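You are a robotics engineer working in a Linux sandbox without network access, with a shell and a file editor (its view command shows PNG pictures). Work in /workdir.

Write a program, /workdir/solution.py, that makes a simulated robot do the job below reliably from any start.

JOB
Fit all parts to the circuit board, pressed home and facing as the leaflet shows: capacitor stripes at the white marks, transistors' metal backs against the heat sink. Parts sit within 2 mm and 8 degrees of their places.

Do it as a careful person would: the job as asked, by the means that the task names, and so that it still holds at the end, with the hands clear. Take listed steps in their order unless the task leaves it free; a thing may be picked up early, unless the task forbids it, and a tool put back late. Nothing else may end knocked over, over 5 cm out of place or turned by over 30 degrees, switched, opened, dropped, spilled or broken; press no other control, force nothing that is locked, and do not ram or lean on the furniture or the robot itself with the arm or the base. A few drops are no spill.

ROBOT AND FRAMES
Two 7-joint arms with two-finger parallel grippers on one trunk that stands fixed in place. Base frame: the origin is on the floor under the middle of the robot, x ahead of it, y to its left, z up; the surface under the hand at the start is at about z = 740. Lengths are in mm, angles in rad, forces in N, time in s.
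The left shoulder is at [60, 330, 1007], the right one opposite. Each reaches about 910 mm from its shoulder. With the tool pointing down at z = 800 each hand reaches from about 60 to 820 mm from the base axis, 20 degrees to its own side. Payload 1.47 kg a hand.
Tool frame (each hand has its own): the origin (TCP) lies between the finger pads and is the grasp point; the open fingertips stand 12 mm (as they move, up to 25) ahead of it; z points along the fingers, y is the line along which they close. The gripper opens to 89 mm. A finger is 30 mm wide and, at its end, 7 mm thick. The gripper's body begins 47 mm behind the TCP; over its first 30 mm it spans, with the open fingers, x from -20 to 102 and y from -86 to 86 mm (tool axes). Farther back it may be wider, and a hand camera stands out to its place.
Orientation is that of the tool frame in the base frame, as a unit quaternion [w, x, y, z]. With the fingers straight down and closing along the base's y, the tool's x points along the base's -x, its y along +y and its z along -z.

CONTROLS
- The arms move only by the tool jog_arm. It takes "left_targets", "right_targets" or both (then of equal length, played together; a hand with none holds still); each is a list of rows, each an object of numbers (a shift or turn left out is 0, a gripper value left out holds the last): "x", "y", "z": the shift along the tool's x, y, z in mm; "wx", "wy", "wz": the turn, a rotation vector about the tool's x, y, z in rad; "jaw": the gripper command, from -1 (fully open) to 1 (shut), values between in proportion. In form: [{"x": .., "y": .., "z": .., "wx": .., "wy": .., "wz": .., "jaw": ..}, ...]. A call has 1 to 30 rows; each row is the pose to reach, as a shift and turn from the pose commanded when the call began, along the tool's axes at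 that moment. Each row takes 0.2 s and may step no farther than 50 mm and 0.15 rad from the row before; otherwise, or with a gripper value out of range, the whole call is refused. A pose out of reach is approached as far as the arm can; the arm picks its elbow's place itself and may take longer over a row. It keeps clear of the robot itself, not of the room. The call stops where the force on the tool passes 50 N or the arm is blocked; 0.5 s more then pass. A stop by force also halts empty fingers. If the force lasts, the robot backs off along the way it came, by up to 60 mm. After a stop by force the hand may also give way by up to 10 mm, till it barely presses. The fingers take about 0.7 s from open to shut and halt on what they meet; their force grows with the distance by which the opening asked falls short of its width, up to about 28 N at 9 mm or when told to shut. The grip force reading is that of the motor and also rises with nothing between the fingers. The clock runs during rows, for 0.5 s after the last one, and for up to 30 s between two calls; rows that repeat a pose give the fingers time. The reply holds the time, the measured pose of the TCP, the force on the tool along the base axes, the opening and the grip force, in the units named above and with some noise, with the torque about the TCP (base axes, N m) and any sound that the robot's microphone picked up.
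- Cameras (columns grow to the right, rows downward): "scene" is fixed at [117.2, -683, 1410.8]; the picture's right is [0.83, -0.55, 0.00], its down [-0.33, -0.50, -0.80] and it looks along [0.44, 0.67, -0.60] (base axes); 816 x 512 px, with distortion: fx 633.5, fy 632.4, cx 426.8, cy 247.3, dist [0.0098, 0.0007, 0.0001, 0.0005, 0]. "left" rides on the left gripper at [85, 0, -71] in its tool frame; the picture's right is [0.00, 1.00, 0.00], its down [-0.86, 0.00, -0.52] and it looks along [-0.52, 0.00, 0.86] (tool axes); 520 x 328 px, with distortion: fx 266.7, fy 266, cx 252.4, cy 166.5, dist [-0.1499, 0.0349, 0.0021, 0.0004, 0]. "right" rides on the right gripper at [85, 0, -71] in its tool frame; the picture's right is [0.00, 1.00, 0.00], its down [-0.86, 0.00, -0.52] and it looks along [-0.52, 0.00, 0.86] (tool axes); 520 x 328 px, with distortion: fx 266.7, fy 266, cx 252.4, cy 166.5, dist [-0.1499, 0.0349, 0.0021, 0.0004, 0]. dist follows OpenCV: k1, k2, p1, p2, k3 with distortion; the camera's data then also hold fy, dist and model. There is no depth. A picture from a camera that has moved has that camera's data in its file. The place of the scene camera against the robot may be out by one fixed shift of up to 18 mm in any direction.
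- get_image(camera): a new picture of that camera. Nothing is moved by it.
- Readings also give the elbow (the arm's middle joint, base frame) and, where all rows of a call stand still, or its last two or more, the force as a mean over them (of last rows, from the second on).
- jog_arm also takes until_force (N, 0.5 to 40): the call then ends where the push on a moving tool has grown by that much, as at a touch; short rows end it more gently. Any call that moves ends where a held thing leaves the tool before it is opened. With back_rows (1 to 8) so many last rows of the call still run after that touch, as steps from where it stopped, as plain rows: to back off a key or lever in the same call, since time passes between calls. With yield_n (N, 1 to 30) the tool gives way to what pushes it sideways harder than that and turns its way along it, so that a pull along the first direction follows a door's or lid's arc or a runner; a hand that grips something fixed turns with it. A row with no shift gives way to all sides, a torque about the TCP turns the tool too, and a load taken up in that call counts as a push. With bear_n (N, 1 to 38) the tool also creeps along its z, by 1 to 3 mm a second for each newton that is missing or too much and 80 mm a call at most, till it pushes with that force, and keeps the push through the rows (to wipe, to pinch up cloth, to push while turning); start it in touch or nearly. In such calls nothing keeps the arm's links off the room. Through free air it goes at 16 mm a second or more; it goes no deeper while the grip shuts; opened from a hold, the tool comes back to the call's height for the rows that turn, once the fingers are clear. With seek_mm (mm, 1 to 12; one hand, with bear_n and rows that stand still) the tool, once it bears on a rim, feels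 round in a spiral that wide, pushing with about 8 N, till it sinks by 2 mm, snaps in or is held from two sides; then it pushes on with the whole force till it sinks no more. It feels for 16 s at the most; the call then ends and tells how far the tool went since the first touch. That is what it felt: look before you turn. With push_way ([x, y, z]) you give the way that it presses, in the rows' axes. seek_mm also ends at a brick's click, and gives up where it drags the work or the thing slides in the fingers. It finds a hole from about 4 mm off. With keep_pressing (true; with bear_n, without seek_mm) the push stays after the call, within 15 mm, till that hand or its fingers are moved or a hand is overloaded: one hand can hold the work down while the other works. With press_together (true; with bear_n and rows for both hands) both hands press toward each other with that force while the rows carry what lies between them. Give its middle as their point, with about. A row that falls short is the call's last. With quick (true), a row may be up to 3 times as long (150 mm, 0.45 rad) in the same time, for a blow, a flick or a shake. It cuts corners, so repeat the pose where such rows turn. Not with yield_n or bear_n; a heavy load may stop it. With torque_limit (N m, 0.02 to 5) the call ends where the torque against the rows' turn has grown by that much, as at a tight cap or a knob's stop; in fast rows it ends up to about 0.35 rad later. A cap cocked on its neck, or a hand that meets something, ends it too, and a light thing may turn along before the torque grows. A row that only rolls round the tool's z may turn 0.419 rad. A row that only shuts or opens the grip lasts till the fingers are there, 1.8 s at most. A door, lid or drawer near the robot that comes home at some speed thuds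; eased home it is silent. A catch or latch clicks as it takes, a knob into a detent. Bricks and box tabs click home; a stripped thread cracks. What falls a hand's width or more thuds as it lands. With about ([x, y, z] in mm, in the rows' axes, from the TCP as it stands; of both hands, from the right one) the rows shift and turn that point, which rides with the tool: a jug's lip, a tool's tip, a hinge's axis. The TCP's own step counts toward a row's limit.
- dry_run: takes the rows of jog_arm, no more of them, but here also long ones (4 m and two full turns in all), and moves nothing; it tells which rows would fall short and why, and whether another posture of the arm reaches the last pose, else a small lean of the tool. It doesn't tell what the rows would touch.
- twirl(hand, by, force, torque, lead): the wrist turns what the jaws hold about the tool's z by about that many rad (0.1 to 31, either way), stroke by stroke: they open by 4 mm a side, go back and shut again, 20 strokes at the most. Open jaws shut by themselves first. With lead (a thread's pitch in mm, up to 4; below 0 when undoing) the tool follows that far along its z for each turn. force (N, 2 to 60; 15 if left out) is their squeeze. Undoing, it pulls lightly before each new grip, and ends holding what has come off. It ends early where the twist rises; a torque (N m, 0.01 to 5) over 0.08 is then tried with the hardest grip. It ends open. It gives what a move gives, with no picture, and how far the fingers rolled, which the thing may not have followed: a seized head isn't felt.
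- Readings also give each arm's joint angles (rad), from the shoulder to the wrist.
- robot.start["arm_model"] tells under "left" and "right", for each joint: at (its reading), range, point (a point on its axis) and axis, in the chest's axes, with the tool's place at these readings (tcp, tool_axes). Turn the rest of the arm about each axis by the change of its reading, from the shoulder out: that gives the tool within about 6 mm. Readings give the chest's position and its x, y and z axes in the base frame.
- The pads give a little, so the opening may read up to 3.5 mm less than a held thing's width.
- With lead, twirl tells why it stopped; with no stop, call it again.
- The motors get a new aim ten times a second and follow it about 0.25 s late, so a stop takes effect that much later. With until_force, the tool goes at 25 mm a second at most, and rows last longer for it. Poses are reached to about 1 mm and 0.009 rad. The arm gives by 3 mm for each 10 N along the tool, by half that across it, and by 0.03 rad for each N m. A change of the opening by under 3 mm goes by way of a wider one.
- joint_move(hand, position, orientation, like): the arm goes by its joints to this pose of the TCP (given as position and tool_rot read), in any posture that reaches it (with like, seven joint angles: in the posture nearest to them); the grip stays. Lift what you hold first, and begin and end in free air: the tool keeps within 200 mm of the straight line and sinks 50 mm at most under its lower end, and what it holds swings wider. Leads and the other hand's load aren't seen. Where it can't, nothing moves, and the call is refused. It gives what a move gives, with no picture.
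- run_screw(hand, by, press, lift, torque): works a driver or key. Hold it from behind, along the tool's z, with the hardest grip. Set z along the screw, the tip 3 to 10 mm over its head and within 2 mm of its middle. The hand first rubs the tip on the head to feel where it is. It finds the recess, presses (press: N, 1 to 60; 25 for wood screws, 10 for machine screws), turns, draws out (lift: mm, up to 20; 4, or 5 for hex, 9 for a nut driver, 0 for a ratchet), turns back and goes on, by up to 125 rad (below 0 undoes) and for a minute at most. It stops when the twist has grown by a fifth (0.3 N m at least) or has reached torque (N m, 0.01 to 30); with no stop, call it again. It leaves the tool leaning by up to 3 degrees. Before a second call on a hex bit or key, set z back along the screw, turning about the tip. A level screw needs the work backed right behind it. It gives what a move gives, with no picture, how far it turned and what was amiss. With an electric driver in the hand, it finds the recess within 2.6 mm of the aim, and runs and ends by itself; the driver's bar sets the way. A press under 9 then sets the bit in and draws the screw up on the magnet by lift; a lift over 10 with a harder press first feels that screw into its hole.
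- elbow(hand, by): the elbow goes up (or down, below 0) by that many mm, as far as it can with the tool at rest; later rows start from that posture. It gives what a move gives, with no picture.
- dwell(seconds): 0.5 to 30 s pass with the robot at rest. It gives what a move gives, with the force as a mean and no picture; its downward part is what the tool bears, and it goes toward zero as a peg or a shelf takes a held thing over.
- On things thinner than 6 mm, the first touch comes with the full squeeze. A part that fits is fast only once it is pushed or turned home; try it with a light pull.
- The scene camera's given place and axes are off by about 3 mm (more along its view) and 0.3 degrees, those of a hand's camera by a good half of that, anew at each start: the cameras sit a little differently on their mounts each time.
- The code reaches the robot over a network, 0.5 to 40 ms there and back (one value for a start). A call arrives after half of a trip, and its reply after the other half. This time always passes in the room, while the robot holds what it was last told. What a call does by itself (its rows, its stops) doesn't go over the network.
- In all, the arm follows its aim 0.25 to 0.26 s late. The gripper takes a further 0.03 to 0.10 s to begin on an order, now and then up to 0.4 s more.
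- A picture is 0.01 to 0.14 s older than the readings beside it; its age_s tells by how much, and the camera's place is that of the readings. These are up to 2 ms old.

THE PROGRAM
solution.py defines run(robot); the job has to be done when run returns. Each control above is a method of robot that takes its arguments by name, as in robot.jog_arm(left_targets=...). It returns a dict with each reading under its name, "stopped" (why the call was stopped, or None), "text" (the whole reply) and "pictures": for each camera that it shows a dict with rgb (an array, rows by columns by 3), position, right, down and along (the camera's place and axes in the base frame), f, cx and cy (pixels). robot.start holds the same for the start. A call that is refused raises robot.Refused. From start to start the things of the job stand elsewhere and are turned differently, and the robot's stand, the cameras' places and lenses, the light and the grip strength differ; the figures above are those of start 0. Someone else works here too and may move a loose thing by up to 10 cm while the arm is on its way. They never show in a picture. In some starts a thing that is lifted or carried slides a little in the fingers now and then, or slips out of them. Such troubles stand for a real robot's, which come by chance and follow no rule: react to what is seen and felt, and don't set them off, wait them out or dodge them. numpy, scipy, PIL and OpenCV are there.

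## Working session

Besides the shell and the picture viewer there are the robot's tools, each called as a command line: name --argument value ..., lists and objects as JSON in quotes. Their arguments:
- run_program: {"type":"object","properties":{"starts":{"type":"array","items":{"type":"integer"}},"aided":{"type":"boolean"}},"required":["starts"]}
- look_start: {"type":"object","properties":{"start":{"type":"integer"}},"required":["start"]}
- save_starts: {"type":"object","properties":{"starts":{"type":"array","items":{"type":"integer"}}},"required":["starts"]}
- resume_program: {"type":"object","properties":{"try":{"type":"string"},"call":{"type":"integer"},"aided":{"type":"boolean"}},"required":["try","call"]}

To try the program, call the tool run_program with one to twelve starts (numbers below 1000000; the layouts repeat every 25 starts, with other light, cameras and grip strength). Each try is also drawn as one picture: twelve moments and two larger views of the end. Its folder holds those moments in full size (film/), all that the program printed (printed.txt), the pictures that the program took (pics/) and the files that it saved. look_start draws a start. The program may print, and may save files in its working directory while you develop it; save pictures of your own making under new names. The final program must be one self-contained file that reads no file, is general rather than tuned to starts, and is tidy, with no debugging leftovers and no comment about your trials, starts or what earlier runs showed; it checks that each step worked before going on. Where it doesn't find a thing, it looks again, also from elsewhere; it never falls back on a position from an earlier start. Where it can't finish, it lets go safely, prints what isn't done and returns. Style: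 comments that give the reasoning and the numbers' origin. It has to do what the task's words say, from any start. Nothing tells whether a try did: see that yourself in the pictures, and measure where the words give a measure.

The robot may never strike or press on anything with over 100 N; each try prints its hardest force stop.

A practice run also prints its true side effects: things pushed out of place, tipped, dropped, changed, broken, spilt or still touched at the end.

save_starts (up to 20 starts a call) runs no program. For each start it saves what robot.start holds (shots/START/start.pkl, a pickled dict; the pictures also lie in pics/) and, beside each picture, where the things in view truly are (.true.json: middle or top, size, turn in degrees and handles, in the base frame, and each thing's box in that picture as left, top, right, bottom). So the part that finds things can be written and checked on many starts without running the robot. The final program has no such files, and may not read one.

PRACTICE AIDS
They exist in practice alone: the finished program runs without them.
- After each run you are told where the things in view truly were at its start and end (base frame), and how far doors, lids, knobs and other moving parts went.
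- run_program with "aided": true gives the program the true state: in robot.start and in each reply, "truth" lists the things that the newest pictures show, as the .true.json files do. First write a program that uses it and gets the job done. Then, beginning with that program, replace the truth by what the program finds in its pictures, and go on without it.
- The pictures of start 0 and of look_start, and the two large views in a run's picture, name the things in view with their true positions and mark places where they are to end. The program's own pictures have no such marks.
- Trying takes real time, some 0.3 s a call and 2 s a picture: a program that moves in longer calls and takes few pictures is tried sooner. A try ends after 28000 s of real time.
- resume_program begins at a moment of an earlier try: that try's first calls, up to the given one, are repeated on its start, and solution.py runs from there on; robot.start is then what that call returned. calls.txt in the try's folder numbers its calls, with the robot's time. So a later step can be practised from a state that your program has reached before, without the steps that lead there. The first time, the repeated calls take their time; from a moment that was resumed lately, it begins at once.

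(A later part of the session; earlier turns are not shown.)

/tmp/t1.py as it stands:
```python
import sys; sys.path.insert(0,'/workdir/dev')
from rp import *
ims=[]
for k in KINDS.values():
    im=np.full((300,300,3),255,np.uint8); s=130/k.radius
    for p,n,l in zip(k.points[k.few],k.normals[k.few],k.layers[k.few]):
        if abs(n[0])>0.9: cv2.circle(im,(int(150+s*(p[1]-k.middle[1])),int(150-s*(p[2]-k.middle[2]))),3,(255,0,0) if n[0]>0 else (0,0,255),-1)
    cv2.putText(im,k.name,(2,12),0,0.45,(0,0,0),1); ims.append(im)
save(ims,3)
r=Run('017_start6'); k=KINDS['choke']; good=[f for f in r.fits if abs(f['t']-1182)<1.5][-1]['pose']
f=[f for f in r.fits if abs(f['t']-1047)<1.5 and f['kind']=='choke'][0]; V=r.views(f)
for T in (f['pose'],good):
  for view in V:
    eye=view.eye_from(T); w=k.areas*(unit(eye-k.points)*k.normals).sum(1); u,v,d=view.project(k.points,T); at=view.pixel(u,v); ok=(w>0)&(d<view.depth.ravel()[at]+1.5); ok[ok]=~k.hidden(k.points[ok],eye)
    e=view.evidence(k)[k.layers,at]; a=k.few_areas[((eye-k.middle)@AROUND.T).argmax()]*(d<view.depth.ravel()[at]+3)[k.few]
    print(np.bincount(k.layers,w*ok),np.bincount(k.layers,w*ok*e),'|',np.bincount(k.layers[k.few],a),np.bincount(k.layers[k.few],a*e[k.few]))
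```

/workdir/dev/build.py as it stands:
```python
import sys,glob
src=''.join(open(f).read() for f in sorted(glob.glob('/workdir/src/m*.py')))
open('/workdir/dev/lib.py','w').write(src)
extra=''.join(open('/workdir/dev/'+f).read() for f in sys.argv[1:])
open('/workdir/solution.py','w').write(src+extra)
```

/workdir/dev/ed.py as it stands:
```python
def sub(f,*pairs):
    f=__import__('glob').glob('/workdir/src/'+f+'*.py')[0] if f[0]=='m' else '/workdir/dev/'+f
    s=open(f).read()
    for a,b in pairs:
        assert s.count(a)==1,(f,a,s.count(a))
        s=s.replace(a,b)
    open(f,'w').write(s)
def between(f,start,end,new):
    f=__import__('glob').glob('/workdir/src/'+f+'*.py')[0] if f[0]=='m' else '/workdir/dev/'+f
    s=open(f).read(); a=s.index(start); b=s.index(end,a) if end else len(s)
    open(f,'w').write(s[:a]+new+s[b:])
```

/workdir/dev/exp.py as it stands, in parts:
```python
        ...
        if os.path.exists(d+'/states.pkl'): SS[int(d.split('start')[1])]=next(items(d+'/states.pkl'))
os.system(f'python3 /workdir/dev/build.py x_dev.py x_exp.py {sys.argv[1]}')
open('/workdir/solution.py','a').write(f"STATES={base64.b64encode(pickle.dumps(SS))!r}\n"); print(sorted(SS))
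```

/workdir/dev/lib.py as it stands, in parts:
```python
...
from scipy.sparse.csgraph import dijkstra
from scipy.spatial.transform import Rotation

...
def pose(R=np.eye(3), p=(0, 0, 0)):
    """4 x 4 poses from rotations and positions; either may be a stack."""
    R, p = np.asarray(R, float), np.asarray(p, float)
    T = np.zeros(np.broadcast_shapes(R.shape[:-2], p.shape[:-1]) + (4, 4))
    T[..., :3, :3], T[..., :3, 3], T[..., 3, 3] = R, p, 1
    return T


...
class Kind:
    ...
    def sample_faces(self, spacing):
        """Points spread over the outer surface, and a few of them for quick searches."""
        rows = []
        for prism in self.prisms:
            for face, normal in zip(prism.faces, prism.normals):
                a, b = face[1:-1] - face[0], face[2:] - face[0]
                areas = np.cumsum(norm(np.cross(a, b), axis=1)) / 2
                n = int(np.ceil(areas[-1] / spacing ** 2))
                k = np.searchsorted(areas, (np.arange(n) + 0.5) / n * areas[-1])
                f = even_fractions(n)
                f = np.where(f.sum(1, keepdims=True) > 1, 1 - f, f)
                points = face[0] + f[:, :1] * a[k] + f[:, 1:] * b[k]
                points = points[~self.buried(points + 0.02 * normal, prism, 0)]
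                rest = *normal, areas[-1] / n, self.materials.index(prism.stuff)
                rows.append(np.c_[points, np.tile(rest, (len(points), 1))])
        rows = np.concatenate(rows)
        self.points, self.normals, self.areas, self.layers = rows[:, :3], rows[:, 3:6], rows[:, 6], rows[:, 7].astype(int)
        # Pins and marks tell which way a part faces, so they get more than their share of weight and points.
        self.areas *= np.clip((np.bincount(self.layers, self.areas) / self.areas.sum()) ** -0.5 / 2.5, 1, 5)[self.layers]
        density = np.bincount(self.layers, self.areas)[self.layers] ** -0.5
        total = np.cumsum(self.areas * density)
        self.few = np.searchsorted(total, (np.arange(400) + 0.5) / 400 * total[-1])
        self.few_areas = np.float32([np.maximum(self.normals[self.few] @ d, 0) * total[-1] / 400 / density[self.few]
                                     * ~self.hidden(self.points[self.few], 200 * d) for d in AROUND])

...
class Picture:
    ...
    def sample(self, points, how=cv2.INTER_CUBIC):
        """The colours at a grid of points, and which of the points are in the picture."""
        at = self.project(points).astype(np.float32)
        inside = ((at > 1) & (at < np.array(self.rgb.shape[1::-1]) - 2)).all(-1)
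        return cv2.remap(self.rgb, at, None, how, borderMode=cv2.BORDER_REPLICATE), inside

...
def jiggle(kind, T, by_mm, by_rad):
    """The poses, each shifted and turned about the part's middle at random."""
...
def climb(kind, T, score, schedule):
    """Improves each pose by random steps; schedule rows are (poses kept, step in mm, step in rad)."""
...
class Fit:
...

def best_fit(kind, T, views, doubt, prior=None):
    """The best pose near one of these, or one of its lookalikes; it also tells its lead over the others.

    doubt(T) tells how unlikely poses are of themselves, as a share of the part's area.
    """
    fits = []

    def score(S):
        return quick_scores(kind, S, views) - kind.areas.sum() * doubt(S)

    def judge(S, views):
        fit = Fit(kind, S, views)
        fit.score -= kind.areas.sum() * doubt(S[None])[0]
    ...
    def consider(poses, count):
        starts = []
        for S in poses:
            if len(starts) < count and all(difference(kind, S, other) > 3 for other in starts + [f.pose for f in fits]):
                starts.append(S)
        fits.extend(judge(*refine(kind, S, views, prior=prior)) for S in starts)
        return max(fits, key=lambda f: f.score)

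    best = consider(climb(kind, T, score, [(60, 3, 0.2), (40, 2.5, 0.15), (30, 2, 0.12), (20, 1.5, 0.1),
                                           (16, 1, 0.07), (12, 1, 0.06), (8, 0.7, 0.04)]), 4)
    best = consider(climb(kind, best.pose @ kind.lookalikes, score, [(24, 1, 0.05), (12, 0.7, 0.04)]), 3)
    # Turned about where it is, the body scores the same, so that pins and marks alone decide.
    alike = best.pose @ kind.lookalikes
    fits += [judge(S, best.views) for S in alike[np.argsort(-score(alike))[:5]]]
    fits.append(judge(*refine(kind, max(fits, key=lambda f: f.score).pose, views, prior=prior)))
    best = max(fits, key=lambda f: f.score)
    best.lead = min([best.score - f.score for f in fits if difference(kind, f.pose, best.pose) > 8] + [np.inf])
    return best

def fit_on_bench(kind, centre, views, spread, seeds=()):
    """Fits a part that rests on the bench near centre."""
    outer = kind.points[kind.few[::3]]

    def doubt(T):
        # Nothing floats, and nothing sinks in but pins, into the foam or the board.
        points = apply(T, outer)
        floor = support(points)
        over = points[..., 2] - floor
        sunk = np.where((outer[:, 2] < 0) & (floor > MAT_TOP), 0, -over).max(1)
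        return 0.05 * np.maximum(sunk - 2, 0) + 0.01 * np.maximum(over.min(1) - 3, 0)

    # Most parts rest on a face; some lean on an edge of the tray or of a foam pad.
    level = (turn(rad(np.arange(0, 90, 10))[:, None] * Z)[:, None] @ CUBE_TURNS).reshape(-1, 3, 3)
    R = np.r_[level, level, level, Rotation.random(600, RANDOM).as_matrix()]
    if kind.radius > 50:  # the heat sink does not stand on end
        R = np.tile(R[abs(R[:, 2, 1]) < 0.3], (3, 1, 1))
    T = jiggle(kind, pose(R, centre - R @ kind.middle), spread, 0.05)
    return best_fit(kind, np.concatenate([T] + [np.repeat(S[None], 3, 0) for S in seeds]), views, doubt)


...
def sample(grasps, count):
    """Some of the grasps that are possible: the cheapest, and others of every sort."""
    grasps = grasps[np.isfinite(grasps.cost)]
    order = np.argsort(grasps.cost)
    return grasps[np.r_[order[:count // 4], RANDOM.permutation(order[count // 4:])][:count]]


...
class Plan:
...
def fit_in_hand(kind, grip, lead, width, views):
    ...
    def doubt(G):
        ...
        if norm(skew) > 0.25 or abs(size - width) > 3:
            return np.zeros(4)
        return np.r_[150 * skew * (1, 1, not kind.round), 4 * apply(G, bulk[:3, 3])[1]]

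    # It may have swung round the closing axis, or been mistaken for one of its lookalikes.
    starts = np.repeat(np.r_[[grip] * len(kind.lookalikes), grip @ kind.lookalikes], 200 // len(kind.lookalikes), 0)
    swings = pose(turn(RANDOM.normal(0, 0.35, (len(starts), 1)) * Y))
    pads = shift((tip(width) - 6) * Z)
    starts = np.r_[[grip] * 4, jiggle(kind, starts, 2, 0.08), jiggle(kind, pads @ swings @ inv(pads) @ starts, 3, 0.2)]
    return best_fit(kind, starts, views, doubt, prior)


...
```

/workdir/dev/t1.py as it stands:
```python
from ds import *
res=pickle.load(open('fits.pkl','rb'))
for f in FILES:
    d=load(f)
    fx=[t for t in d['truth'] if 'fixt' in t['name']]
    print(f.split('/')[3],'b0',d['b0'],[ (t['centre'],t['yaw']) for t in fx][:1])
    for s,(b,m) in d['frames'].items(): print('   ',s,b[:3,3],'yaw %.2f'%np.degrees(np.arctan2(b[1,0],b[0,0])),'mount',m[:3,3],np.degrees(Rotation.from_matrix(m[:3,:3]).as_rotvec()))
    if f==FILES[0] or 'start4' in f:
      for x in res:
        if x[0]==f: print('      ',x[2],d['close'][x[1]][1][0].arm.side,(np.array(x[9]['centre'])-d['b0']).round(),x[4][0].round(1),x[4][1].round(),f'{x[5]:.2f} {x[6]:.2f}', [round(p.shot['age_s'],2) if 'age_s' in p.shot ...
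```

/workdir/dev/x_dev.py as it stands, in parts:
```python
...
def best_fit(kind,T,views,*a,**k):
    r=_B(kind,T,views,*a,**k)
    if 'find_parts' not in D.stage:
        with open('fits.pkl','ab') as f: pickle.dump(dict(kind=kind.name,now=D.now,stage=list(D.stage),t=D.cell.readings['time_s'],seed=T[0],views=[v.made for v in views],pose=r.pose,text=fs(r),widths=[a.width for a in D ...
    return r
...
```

View /tmp/o.png

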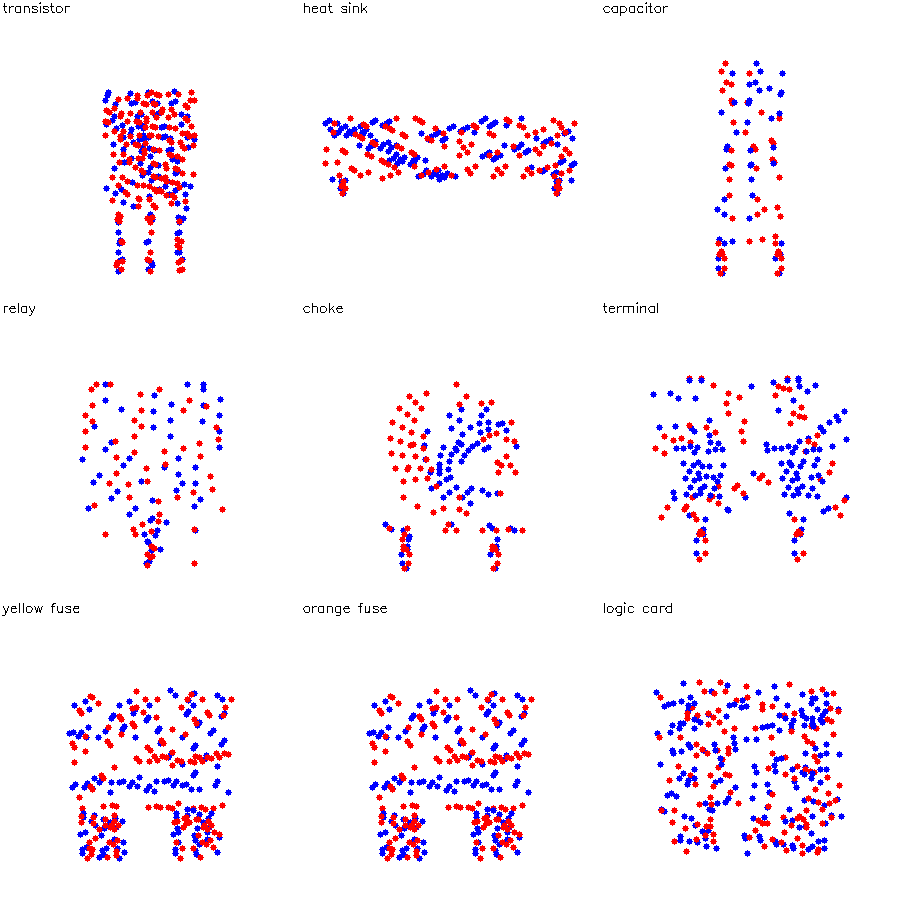

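```bash
cd /workdir; export OMP_NUM_THREADS=1 OPENBLAS_NUM_THREADS=1; cat > /tmp/e1.py <<'E'
import sys; sys.path.insert(0,'/workdir/dev')
from ed import *
sub('m2',('''        rows = np.concatenate(rows)
        self.points,''','''        rows = np.concatenate(rows)
        # In a k-d tree's order neighbours follow each other, so that every n-th point makes an even sample.
        rows = rows[KDTree(rows * (1, 1, 1, 10, 10, 10, 0, 1000), leafsize=1).indices]
        self.points,'''))
sub('m0',('from scipy.spatial.transform import Rotation','from scipy.spatial import KDTree\nfrom scipy.spatial.transform import Rotation'))
E
python3 /tmp/e1.py; python3 dev/build.py; cd dev; python3 /tmp/t1.py; cat t_re.py; cat t_ev.py | head -30
```

```text
[182.8 507.3   0. ] [122.9 576.2   0. ] | [170.7 555.2   4.5] [130.7 556.9   5. ]
[ 76.4 523.9  53.2] [ 40.9 436.3  86.2] | [ 84.3 558.3  53.6] [ 23.  323.5  92.4]
[166.9 456.9   8.2] [   9.1 1178.9    2.4] | [143.9 515.   33.7] [ -44.3 1274.1   21.7]
[180. 237.   4.] [ 73.5 693.5  -1. ] | [189.  282.    2.4] [ 11.2 826.4  -0.6]
[ 54.  299.6  47.3] [ 54.1 767.1  26.5] | [ 79.7 362.3  49.1] [135.6 893.4  25.4]
[146.5 416.   18.4] [  73.1 1042.6    9.3] | [156.5 415.9  16.8] [  70.8 1016.     9.5]
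# replays all logged fits against gt: t_re.py [kind] [stage]
from rp import *
import multiprocessing as mp, lib
KF=sys.argv[1] if len(sys.argv)>1 else ''; SF=sys.argv[2] if len(sys.argv)>2 else ''
def one(d):
    r=Run(d.split('/')[3]); gt=pickle.load(open(d,'rb')); out=[]
    for i,f in enumerate(r.fits):
        T=gt[i]; k=KINDS[f['kind']]; st=[s for s in ('inspect','check_fitted','look_at') if s in f['stage']][0]
        if isinstance(T,str) or KF not in k.name or SF not in st or not f['now'].startswith(k.name): continue
        V=r.views(f); t0=time.time(); lib.RANDOM=np.random.default_rng(i)
        if st=='inspect':
            if T is None: continue
            w=f['widths'][r.P[f['views'][0][0]]['side']=='right']+GIVE
            fit=fit_in_hand(k,jiggle(k,T[None],1.5,0.06)[0],80*(k.name=='transistor'),w,V)
        else: fit=locate(k,f['views'][0][1][0],[r.pic(v[0]) for v in f['views']],f['views'][0][1][2],3,[] if st=='look_at' or T is None else [T])
        e=(np.nan,np.nan) if T is None else (norm(apply(fit.pose,k.middle)-apply(T,k.middle)),min(np.degrees(angle(inv(T)@fit.pose@W)) for W in k.ways))
        out.append((r.name,f['t'],k.name,st,e,fit.colour,fit.outline,fit.lead,time.time()-t0)); r.c.clear()
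    return out
if __name__=='__main__':
    with mp.Pool(2) as P: res=sum(P.map(one,sorted(glob.glob('/workdir/runs/*/gt.pkl')),1),[])
    pickle.dump(res,open('/tmp/re.pkl','wb')); pc=lambda v:' '.join(f'{x:.2f}' if abs(x)<10 else f'{x:.0f}' for x in np.percentile(v,[0,10,50]))
    for st in ('look_at','inspect','check_fitted'):
      for name in KINDS:
        r=[x for x in res if x[2]==name and x[3]==st]; ok=[x for x in r if x[4][0]<2.5 and x[4][1]<8]
        if ok: print(f"{st[:5]} {name:12s} {len(ok)}/{len(r)} c {pc([x[5] for x in ok])} o {pc([x[6] for x in ok])} lead {pc([min(999,x[7]) for x in ok])} err {np.mean([x[4] for x in ok],0)}")
        for x in r:
            if not any(x is y for y in ok): print('       ',x[0],x[1],name,np.round(x[4]),f'c{x[5]:.2f} o{x[6]:.2f} {x[7]:.0f}')
# t_ev.py run t1,t2 : the seed refined, with raw, pin evidence, main evidence
from rp import *
r=Run(sys.argv[1]); rows=[]; n=200
print({s:l['balance'].round(2).tolist() for s,l in r.last.items()})
for t in map(float,sys.argv[2].split(',')):
    f=[f for f in r.fits if abs(f['t']-t)<1.5 and f['now'].startswith(f['kind'])][-1]; k=KINDS[f['kind']]; V=r.views(f)
    G=Fit(k,*refine(k,f['seed'],V)); B=Fit(k,*refine(k,f['pose'],V,(2,)))
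    print(t,f'seed {G.score:.0f} c{G.colours} o{G.outline:.2f} moved {(G.pose-f["seed"])[:3,3]} drift {(G.views[1].camera-V[1].camera)[:3,3]}| fit {B.score:.0f} c{B.colours} o{B.outline:.2f}')
    ims=[]
    for v in G.views[1:4:2]:
        ims.append(overlay(k,G.pose,v,n,False)); ims.append(overlay(k,G.pose,v,n))
        for m in (k.materials.index(PIN),k.looks[0]):
            w=copy.copy(v); e=v.evidence(k)[m].reshape(v.depth.shape); w.rgb=np.float32((np.clip((e+3)/6,0,1)**1.33)[...,None]*[255,255,255]); fm=v.stuff.reshape(e.shape)==FINGER; w.rgb[fm]*=(1,.6,.6); w.rgb+=fm[...,None]*[40,0,0]; ims.append(overlay(k,G.pose,w,n,False))
    rows.append(np.hstack(ims))
save(rows)
```

View /tmp/o.png

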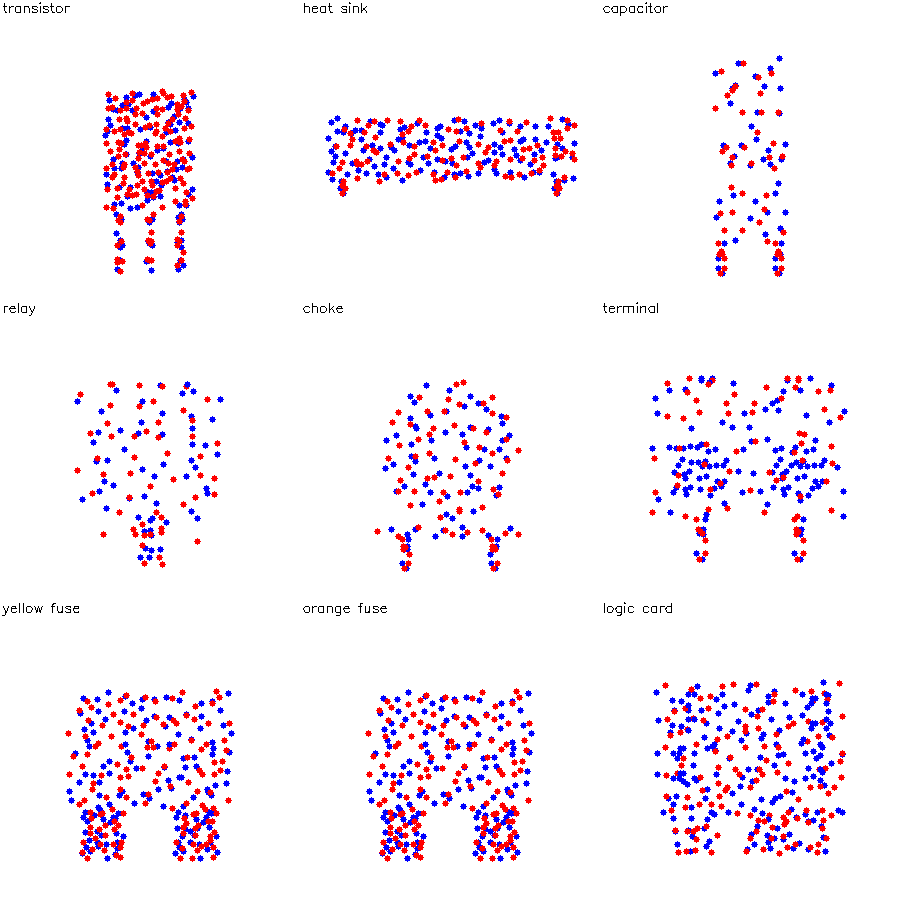

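```bash
cd /workdir; export OMP_NUM_THREADS=1 OPENBLAS_NUM_THREADS=1; cat > /tmp/e1.py <<'E'
import sys; sys.path.insert(0,'/workdir/dev')
from ed import *
sub('m4',('''def best_fit(kind, T, views, doubt, prior=None):
    """The best pose near one of these, or one of its lookalikes; it also tells its lead over the others.

    doubt(T) tells how unlikely poses are of themselves, as a share of the part's area.
''','''def best_fit(kind, T, views, seeds, doubt, prior=None):
    """The best pose near one of these, or one of its lookalikes; it also tells its lead over the others.

    seeds are poses that are likely as they stand. doubt(T) tells how unlikely poses are of
    themselves, as a share of the part's area.
'''),('''    best = consider(climb(kind, T, score, [(60, 3, 0.2), (40, 2.5, 0.15), (30, 2, 0.12), (20, 1.5, 0.1),
                                           (16, 1, 0.07), (12, 1, 0.06), (8, 0.7, 0.04)]), 4)
''','''    T = np.concatenate([T, np.reshape(list(seeds) * 3, (-1, 4, 4))])
    consider(climb(kind, T, score, [(60, 3, 0.2), (40, 2.5, 0.15), (30, 2, 0.12), (20, 1.5, 0.1),
                                    (16, 1, 0.07), (12, 1, 0.06), (8, 0.7, 0.04)]), 4)
    best = consider(seeds, len(seeds))
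'''),('''    T = jiggle(kind, pose(R, centre - R @ kind.middle), spread, 0.05)
    return best_fit(kind, np.concatenate([T] + [np.repeat(S[None], 3, 0) for S in seeds]), views, doubt)
''','''    return best_fit(kind, jiggle(kind, pose(R, centre - R @ kind.middle), spread, 0.05), views, seeds, doubt)
'''))
sub('m8',('starts = np.r_[[grip] * 4, jiggle(','starts = np.r_[jiggle('),('best_fit(kind, starts, views, doubt, prior)','best_fit(kind, starts, views, [grip], doubt, prior)'))
sub('x_dev.py',('seed=T[0],','seed=(a[0][0] if len(a[0]) else T[0]),'))
E
python3 /tmp/e1.py; python3 dev/build.py; cd dev; ls ../runs/*/gt.pkl; time timeout 560 python3 t_re.py
```

```text
../runs/016_start1/gt.pkl
../runs/016_start14/gt.pkl
../runs/016_start17/gt.pkl
../runs/016_start18/gt.pkl
../runs/016_start22/gt.pkl
../runs/016_start8/gt.pkl
look_ transistor   43/51 c 0.15 0.34 0.93 o 0.45 0.47 0.54 lead 111 139 180 err [0.3 2.5]
        016_start1 285.7 transistor [nan nan] c1.91 o0.22 257
        016_start1 496.3 transistor [ 1. 25.] c0.73 o0.56 379
        016_start1 511.5 transistor [nan nan] c0.81 o0.29 54
        016_start1 534.3 transistor [nan nan] c0.20 o0.41 47
        016_start1 579.8 transistor [nan nan] c0.67 o0.03 23
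        016_start14 490.8 transistor [ 1. 15.] c1.31 o0.49 374
        016_start14 490.8 transistor [ 1. 15.] c1.31 o0.48 375
        016_start8 426.6 transistor [nan nan] c1.14 o0.19 59
look_ heat sink    15/16 c 2.17 2.22 2.65 o 0.45 0.45 0.47 lead 4.09 68 244 err [0.1 1.1]
        016_start22 713.6 heat sink [  0. 180.] c2.44 o0.56 1570
look_ capacitor    26/26 c 1.70 1.87 2.04 o 0.41 0.43 0.48 lead 83 106 238 err [0.4 2.3]
look_ relay        9/10 c 0.76 0.81 1.34 o 0.47 0.47 0.47 lead 68 86 121 err [0.2 1.3]
        016_start14 1087.7 relay [ 4. 41.] c-0.41 o0.09 17
look_ choke        12/12 c 1.70 1.72 1.90 o 0.41 0.43 0.46 lead 312 378 443 err [0.6 2.2]
look_ terminal     13/13 c 1.97 2.00 2.13 o 0.43 0.44 0.54 lead 79 92 248 err [0.1 1. ]
look_ yellow fuse  8/8 c 2.48 2.49 2.55 o 0.46 0.47 0.55 lead 549 598 690 err [0.1 1.5]
look_ orange fuse  8/9 c 2.53 2.55 2.59 o 0.42 0.46 0.51 lead 484 596 676 err [0.3 1.1]
        016_start1 1762.4 orange fuse [nan nan] c-1.80 o0.10 21
look_ logic card   17/19 c 0.92 1.21 1.94 o 0.43 0.49 0.55 lead 738 770 999 err [0.2 1.2]
        016_start14 2154.8 logic card [nan nan] c1.08 o0.52 1345
        016_start17 1642.2 logic card [ 1. 28.] c1.53 o0.61 1320
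inspe transistor   24/29 c 0.52 0.75 0.95 o 0.33 0.36 0.45 lead 43 77 179 err [1.2 2.2]
        016_start1 173.1 transistor [4. 3.] c0.50 o0.33 20
        016_start14 313.7 transistor [4. 2.] c0.89 o0.41 31
        016_start14 447.8 transistor [3. 4.] c0.62 o0.41 187
        016_start17 330.0 transistor [3. 7.] c0.88 o0.36 161
        016_start22 355.7 transistor [3. 2.] c0.47 o0.42 338
inspe heat sink    9/9 c 1.78 1.93 2.24 o 0.46 0.50 0.57 lead 200 222 319 err [0.6 0.2]
inspe capacitor    29/30 c 1.41 1.53 1.89 o 0.39 0.42 0.52 lead 76 167 298 err [0.8 4. ]
        016_start17 619.9 capacitor [3. 8.] c1.86 o0.44 236
inspe relay        11/11 c 0.53 0.72 1.01 o 0.38 0.42 0.51 lead 68 114 183 err [0.8 1.3]
inspe choke        9/10 c 1.72 1.73 1.89 o 0.34 0.40 0.48 lead 329 365 467 err [0.7 1.5]
        016_start14 1391.6 choke [3. 5.] c1.88 o0.42 560
inspe terminal     22/24 c 1.26 1.54 1.93 o 0.43 0.45 0.53 lead 209 284 362 err [0.4 0.7]
        016_start1 1557.5 terminal [4. 2.] c2.02 o0.37 393
        016_start18 1552.7 terminal [4. 1.] c1.81 o0.52 522
inspe yellow fuse  14/15 c 1.20 1.74 1.95 o 0.38 0.43 0.48 lead 219 220 316 err [0.5 1.3]
        016_start17 1347.7 yellow fuse [3. 1.] c1.92 o0.39 269
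inspe orange fuse  13/14 c 1.90 1.95 2.14 o 0.40 0.42 0.47 lead 218 247 320 err [0.6 1.3]
        016_start18 2153.8 orange fuse [3. 2.] c1.83 o0.51 389
inspe logic card   11/11 c 0.85 1.01 1.56 o 0.39 0.42 0.53 lead 462 468 577 err [0.8 1.8]
check transistor   20/22 c 0.36 0.82 1.24 o 0.43 0.45 0.52 lead 35 101 140 err [0.5 3.2]
        016_start14 258.5 transistor [ 1. 10.] c0.91 o0.46 144
        016_start18 326.2 transistor [2. 9.] c1.56 o0.45 173
check heat sink    4/5 c 2.02 2.03 2.16 o 0.50 0.51 0.59 lead 414 417 446 err [0.3 0.3]
        016_start18 668.3 heat sink [4. 1.] c2.04 o0.57 452
check capacitor    19/19 c 1.64 1.80 2.02 o 0.46 0.47 0.51 lead 124 175 271 err [0.3 2.7]
check relay        6/6 c 1.49 1.54 1.69 o 0.41 0.42 0.46 lead 58 61 69 err [0.4 1.4]
check choke        5/5 c 2.44 2.46 2.50 o 0.42 0.43 0.50 lead 206 268 411 err [0.5 3.2]
check terminal     11/12 c 0.67 0.72 0.94 o 0.48 0.49 0.54 lead 73 75 145 err [0.3 1.9]
        016_start17 1253.7 terminal [3. 3.] c1.14 o0.50 151
check yellow fuse  5/5 c 1.40 1.40 1.49 o 0.40 0.40 0.47 lead 190 194 213 err [0.3 1.9]
check orange fuse  5/5 c 1.44 1.49 1.56 o 0.40 0.42 0.47 lead 195 216 260 err [0.3 1.6]
check logic card   2/2 c 1.57 1.59 1.65 o 0.52 0.53 0.54 lead 412 415 426 err [0.1 0.4]
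real	4m32.784s
user	8m31.514s
sys	0m2.173s
```

```bash
cd /workdir; ls; ls src dev runs | head -150; wc -l src/*.py
```

```text
dev
pics
runs
shots
solution.py
src
start0
tr.py
truth.txt
v
dev:
__pycache__
ba0.py
ba1.py
ba2.py
base0.py
build.py
cam0.py
crops.py
drops.py
ds.py
ed.py
exp.py
extra_016_start1.pkl
extra_016_start14.pkl
extra_016_start17.pkl
extra_016_start18.pkl
extra_016_start22.pkl
extra_016_start8.pkl
fin.py
fits.pkl
gt.pkl
gt.py
gt2.py
ins.py
kin0.py
learn.py
learn2.py
lg.py
lib.py
mont.py
moved.py
pnp0.py
pr.py
res.py
rp.py
runs
sock.py
st.py
t1.py
t10.py
t11.py
t2.py
t3.py
t4.py
t5.py
t6.py
t7.py
t8.py
t9.py
t_al.py
t_al2.py
t_al3.py
t_conf.py
t_dbg.py
t_ev.py
t_fg.py
t_fit.py
t_mock.py
t_np.py
t_np2.py
t_one.py
t_plan.py
t_re.py
t_ref.py
t_sh.py
t_sh2.py
t_srch.py
t_sur.py
t_sur2.py
t_sur3.py
t_sur4.py
t_sur5.py
tex.py
x_collect.py
x_dev.py
x_e1.py
x_e2.py
x_exp.py
x_mot.py
x_mot2.py
x_room.py

runs:
003_start5
004_start5
005_start5
005_start6
005_start7
005_start8
006_start10
006_start5
007_start5
008_start5
009_start0
009_start1
009_start11
009_start18
009_start2
009_start22
009_start24
009_start3
009_start4
009_start7
009_start8
009_start9
010_start1
011_start1
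012_start18
012_start8
013_start0
013_start22
013_start8
014_start8
015_start8
016_start1
016_start14
016_start17
016_start18
016_start22
016_start8
017_start0
017_start1
017_start10
017_start11
017_start12
017_start2
017_start3
017_start4
017_start5
017_start6
017_start7
017_start9
018_start10
018_start11
018_start2
018_start3
018_start5
018_start6
018_start7
019_start11

src:
m0_geometry.py
m1_bench.py
m2_parts.py
m3_picture.py
m4_fit.py
m5_arm.py
m6_cell.py
   169 src/m0_geometry.py
    63 src/m1_bench.py
   244 src/m2_parts.py
   179 src/m3_picture.py
   417 src/m4_fit.py
   330 src/m5_arm.py
   199 src/m6_cell.py
   254 src/m7_plan.py
   405 src/m8_job.py
  2260 total
```

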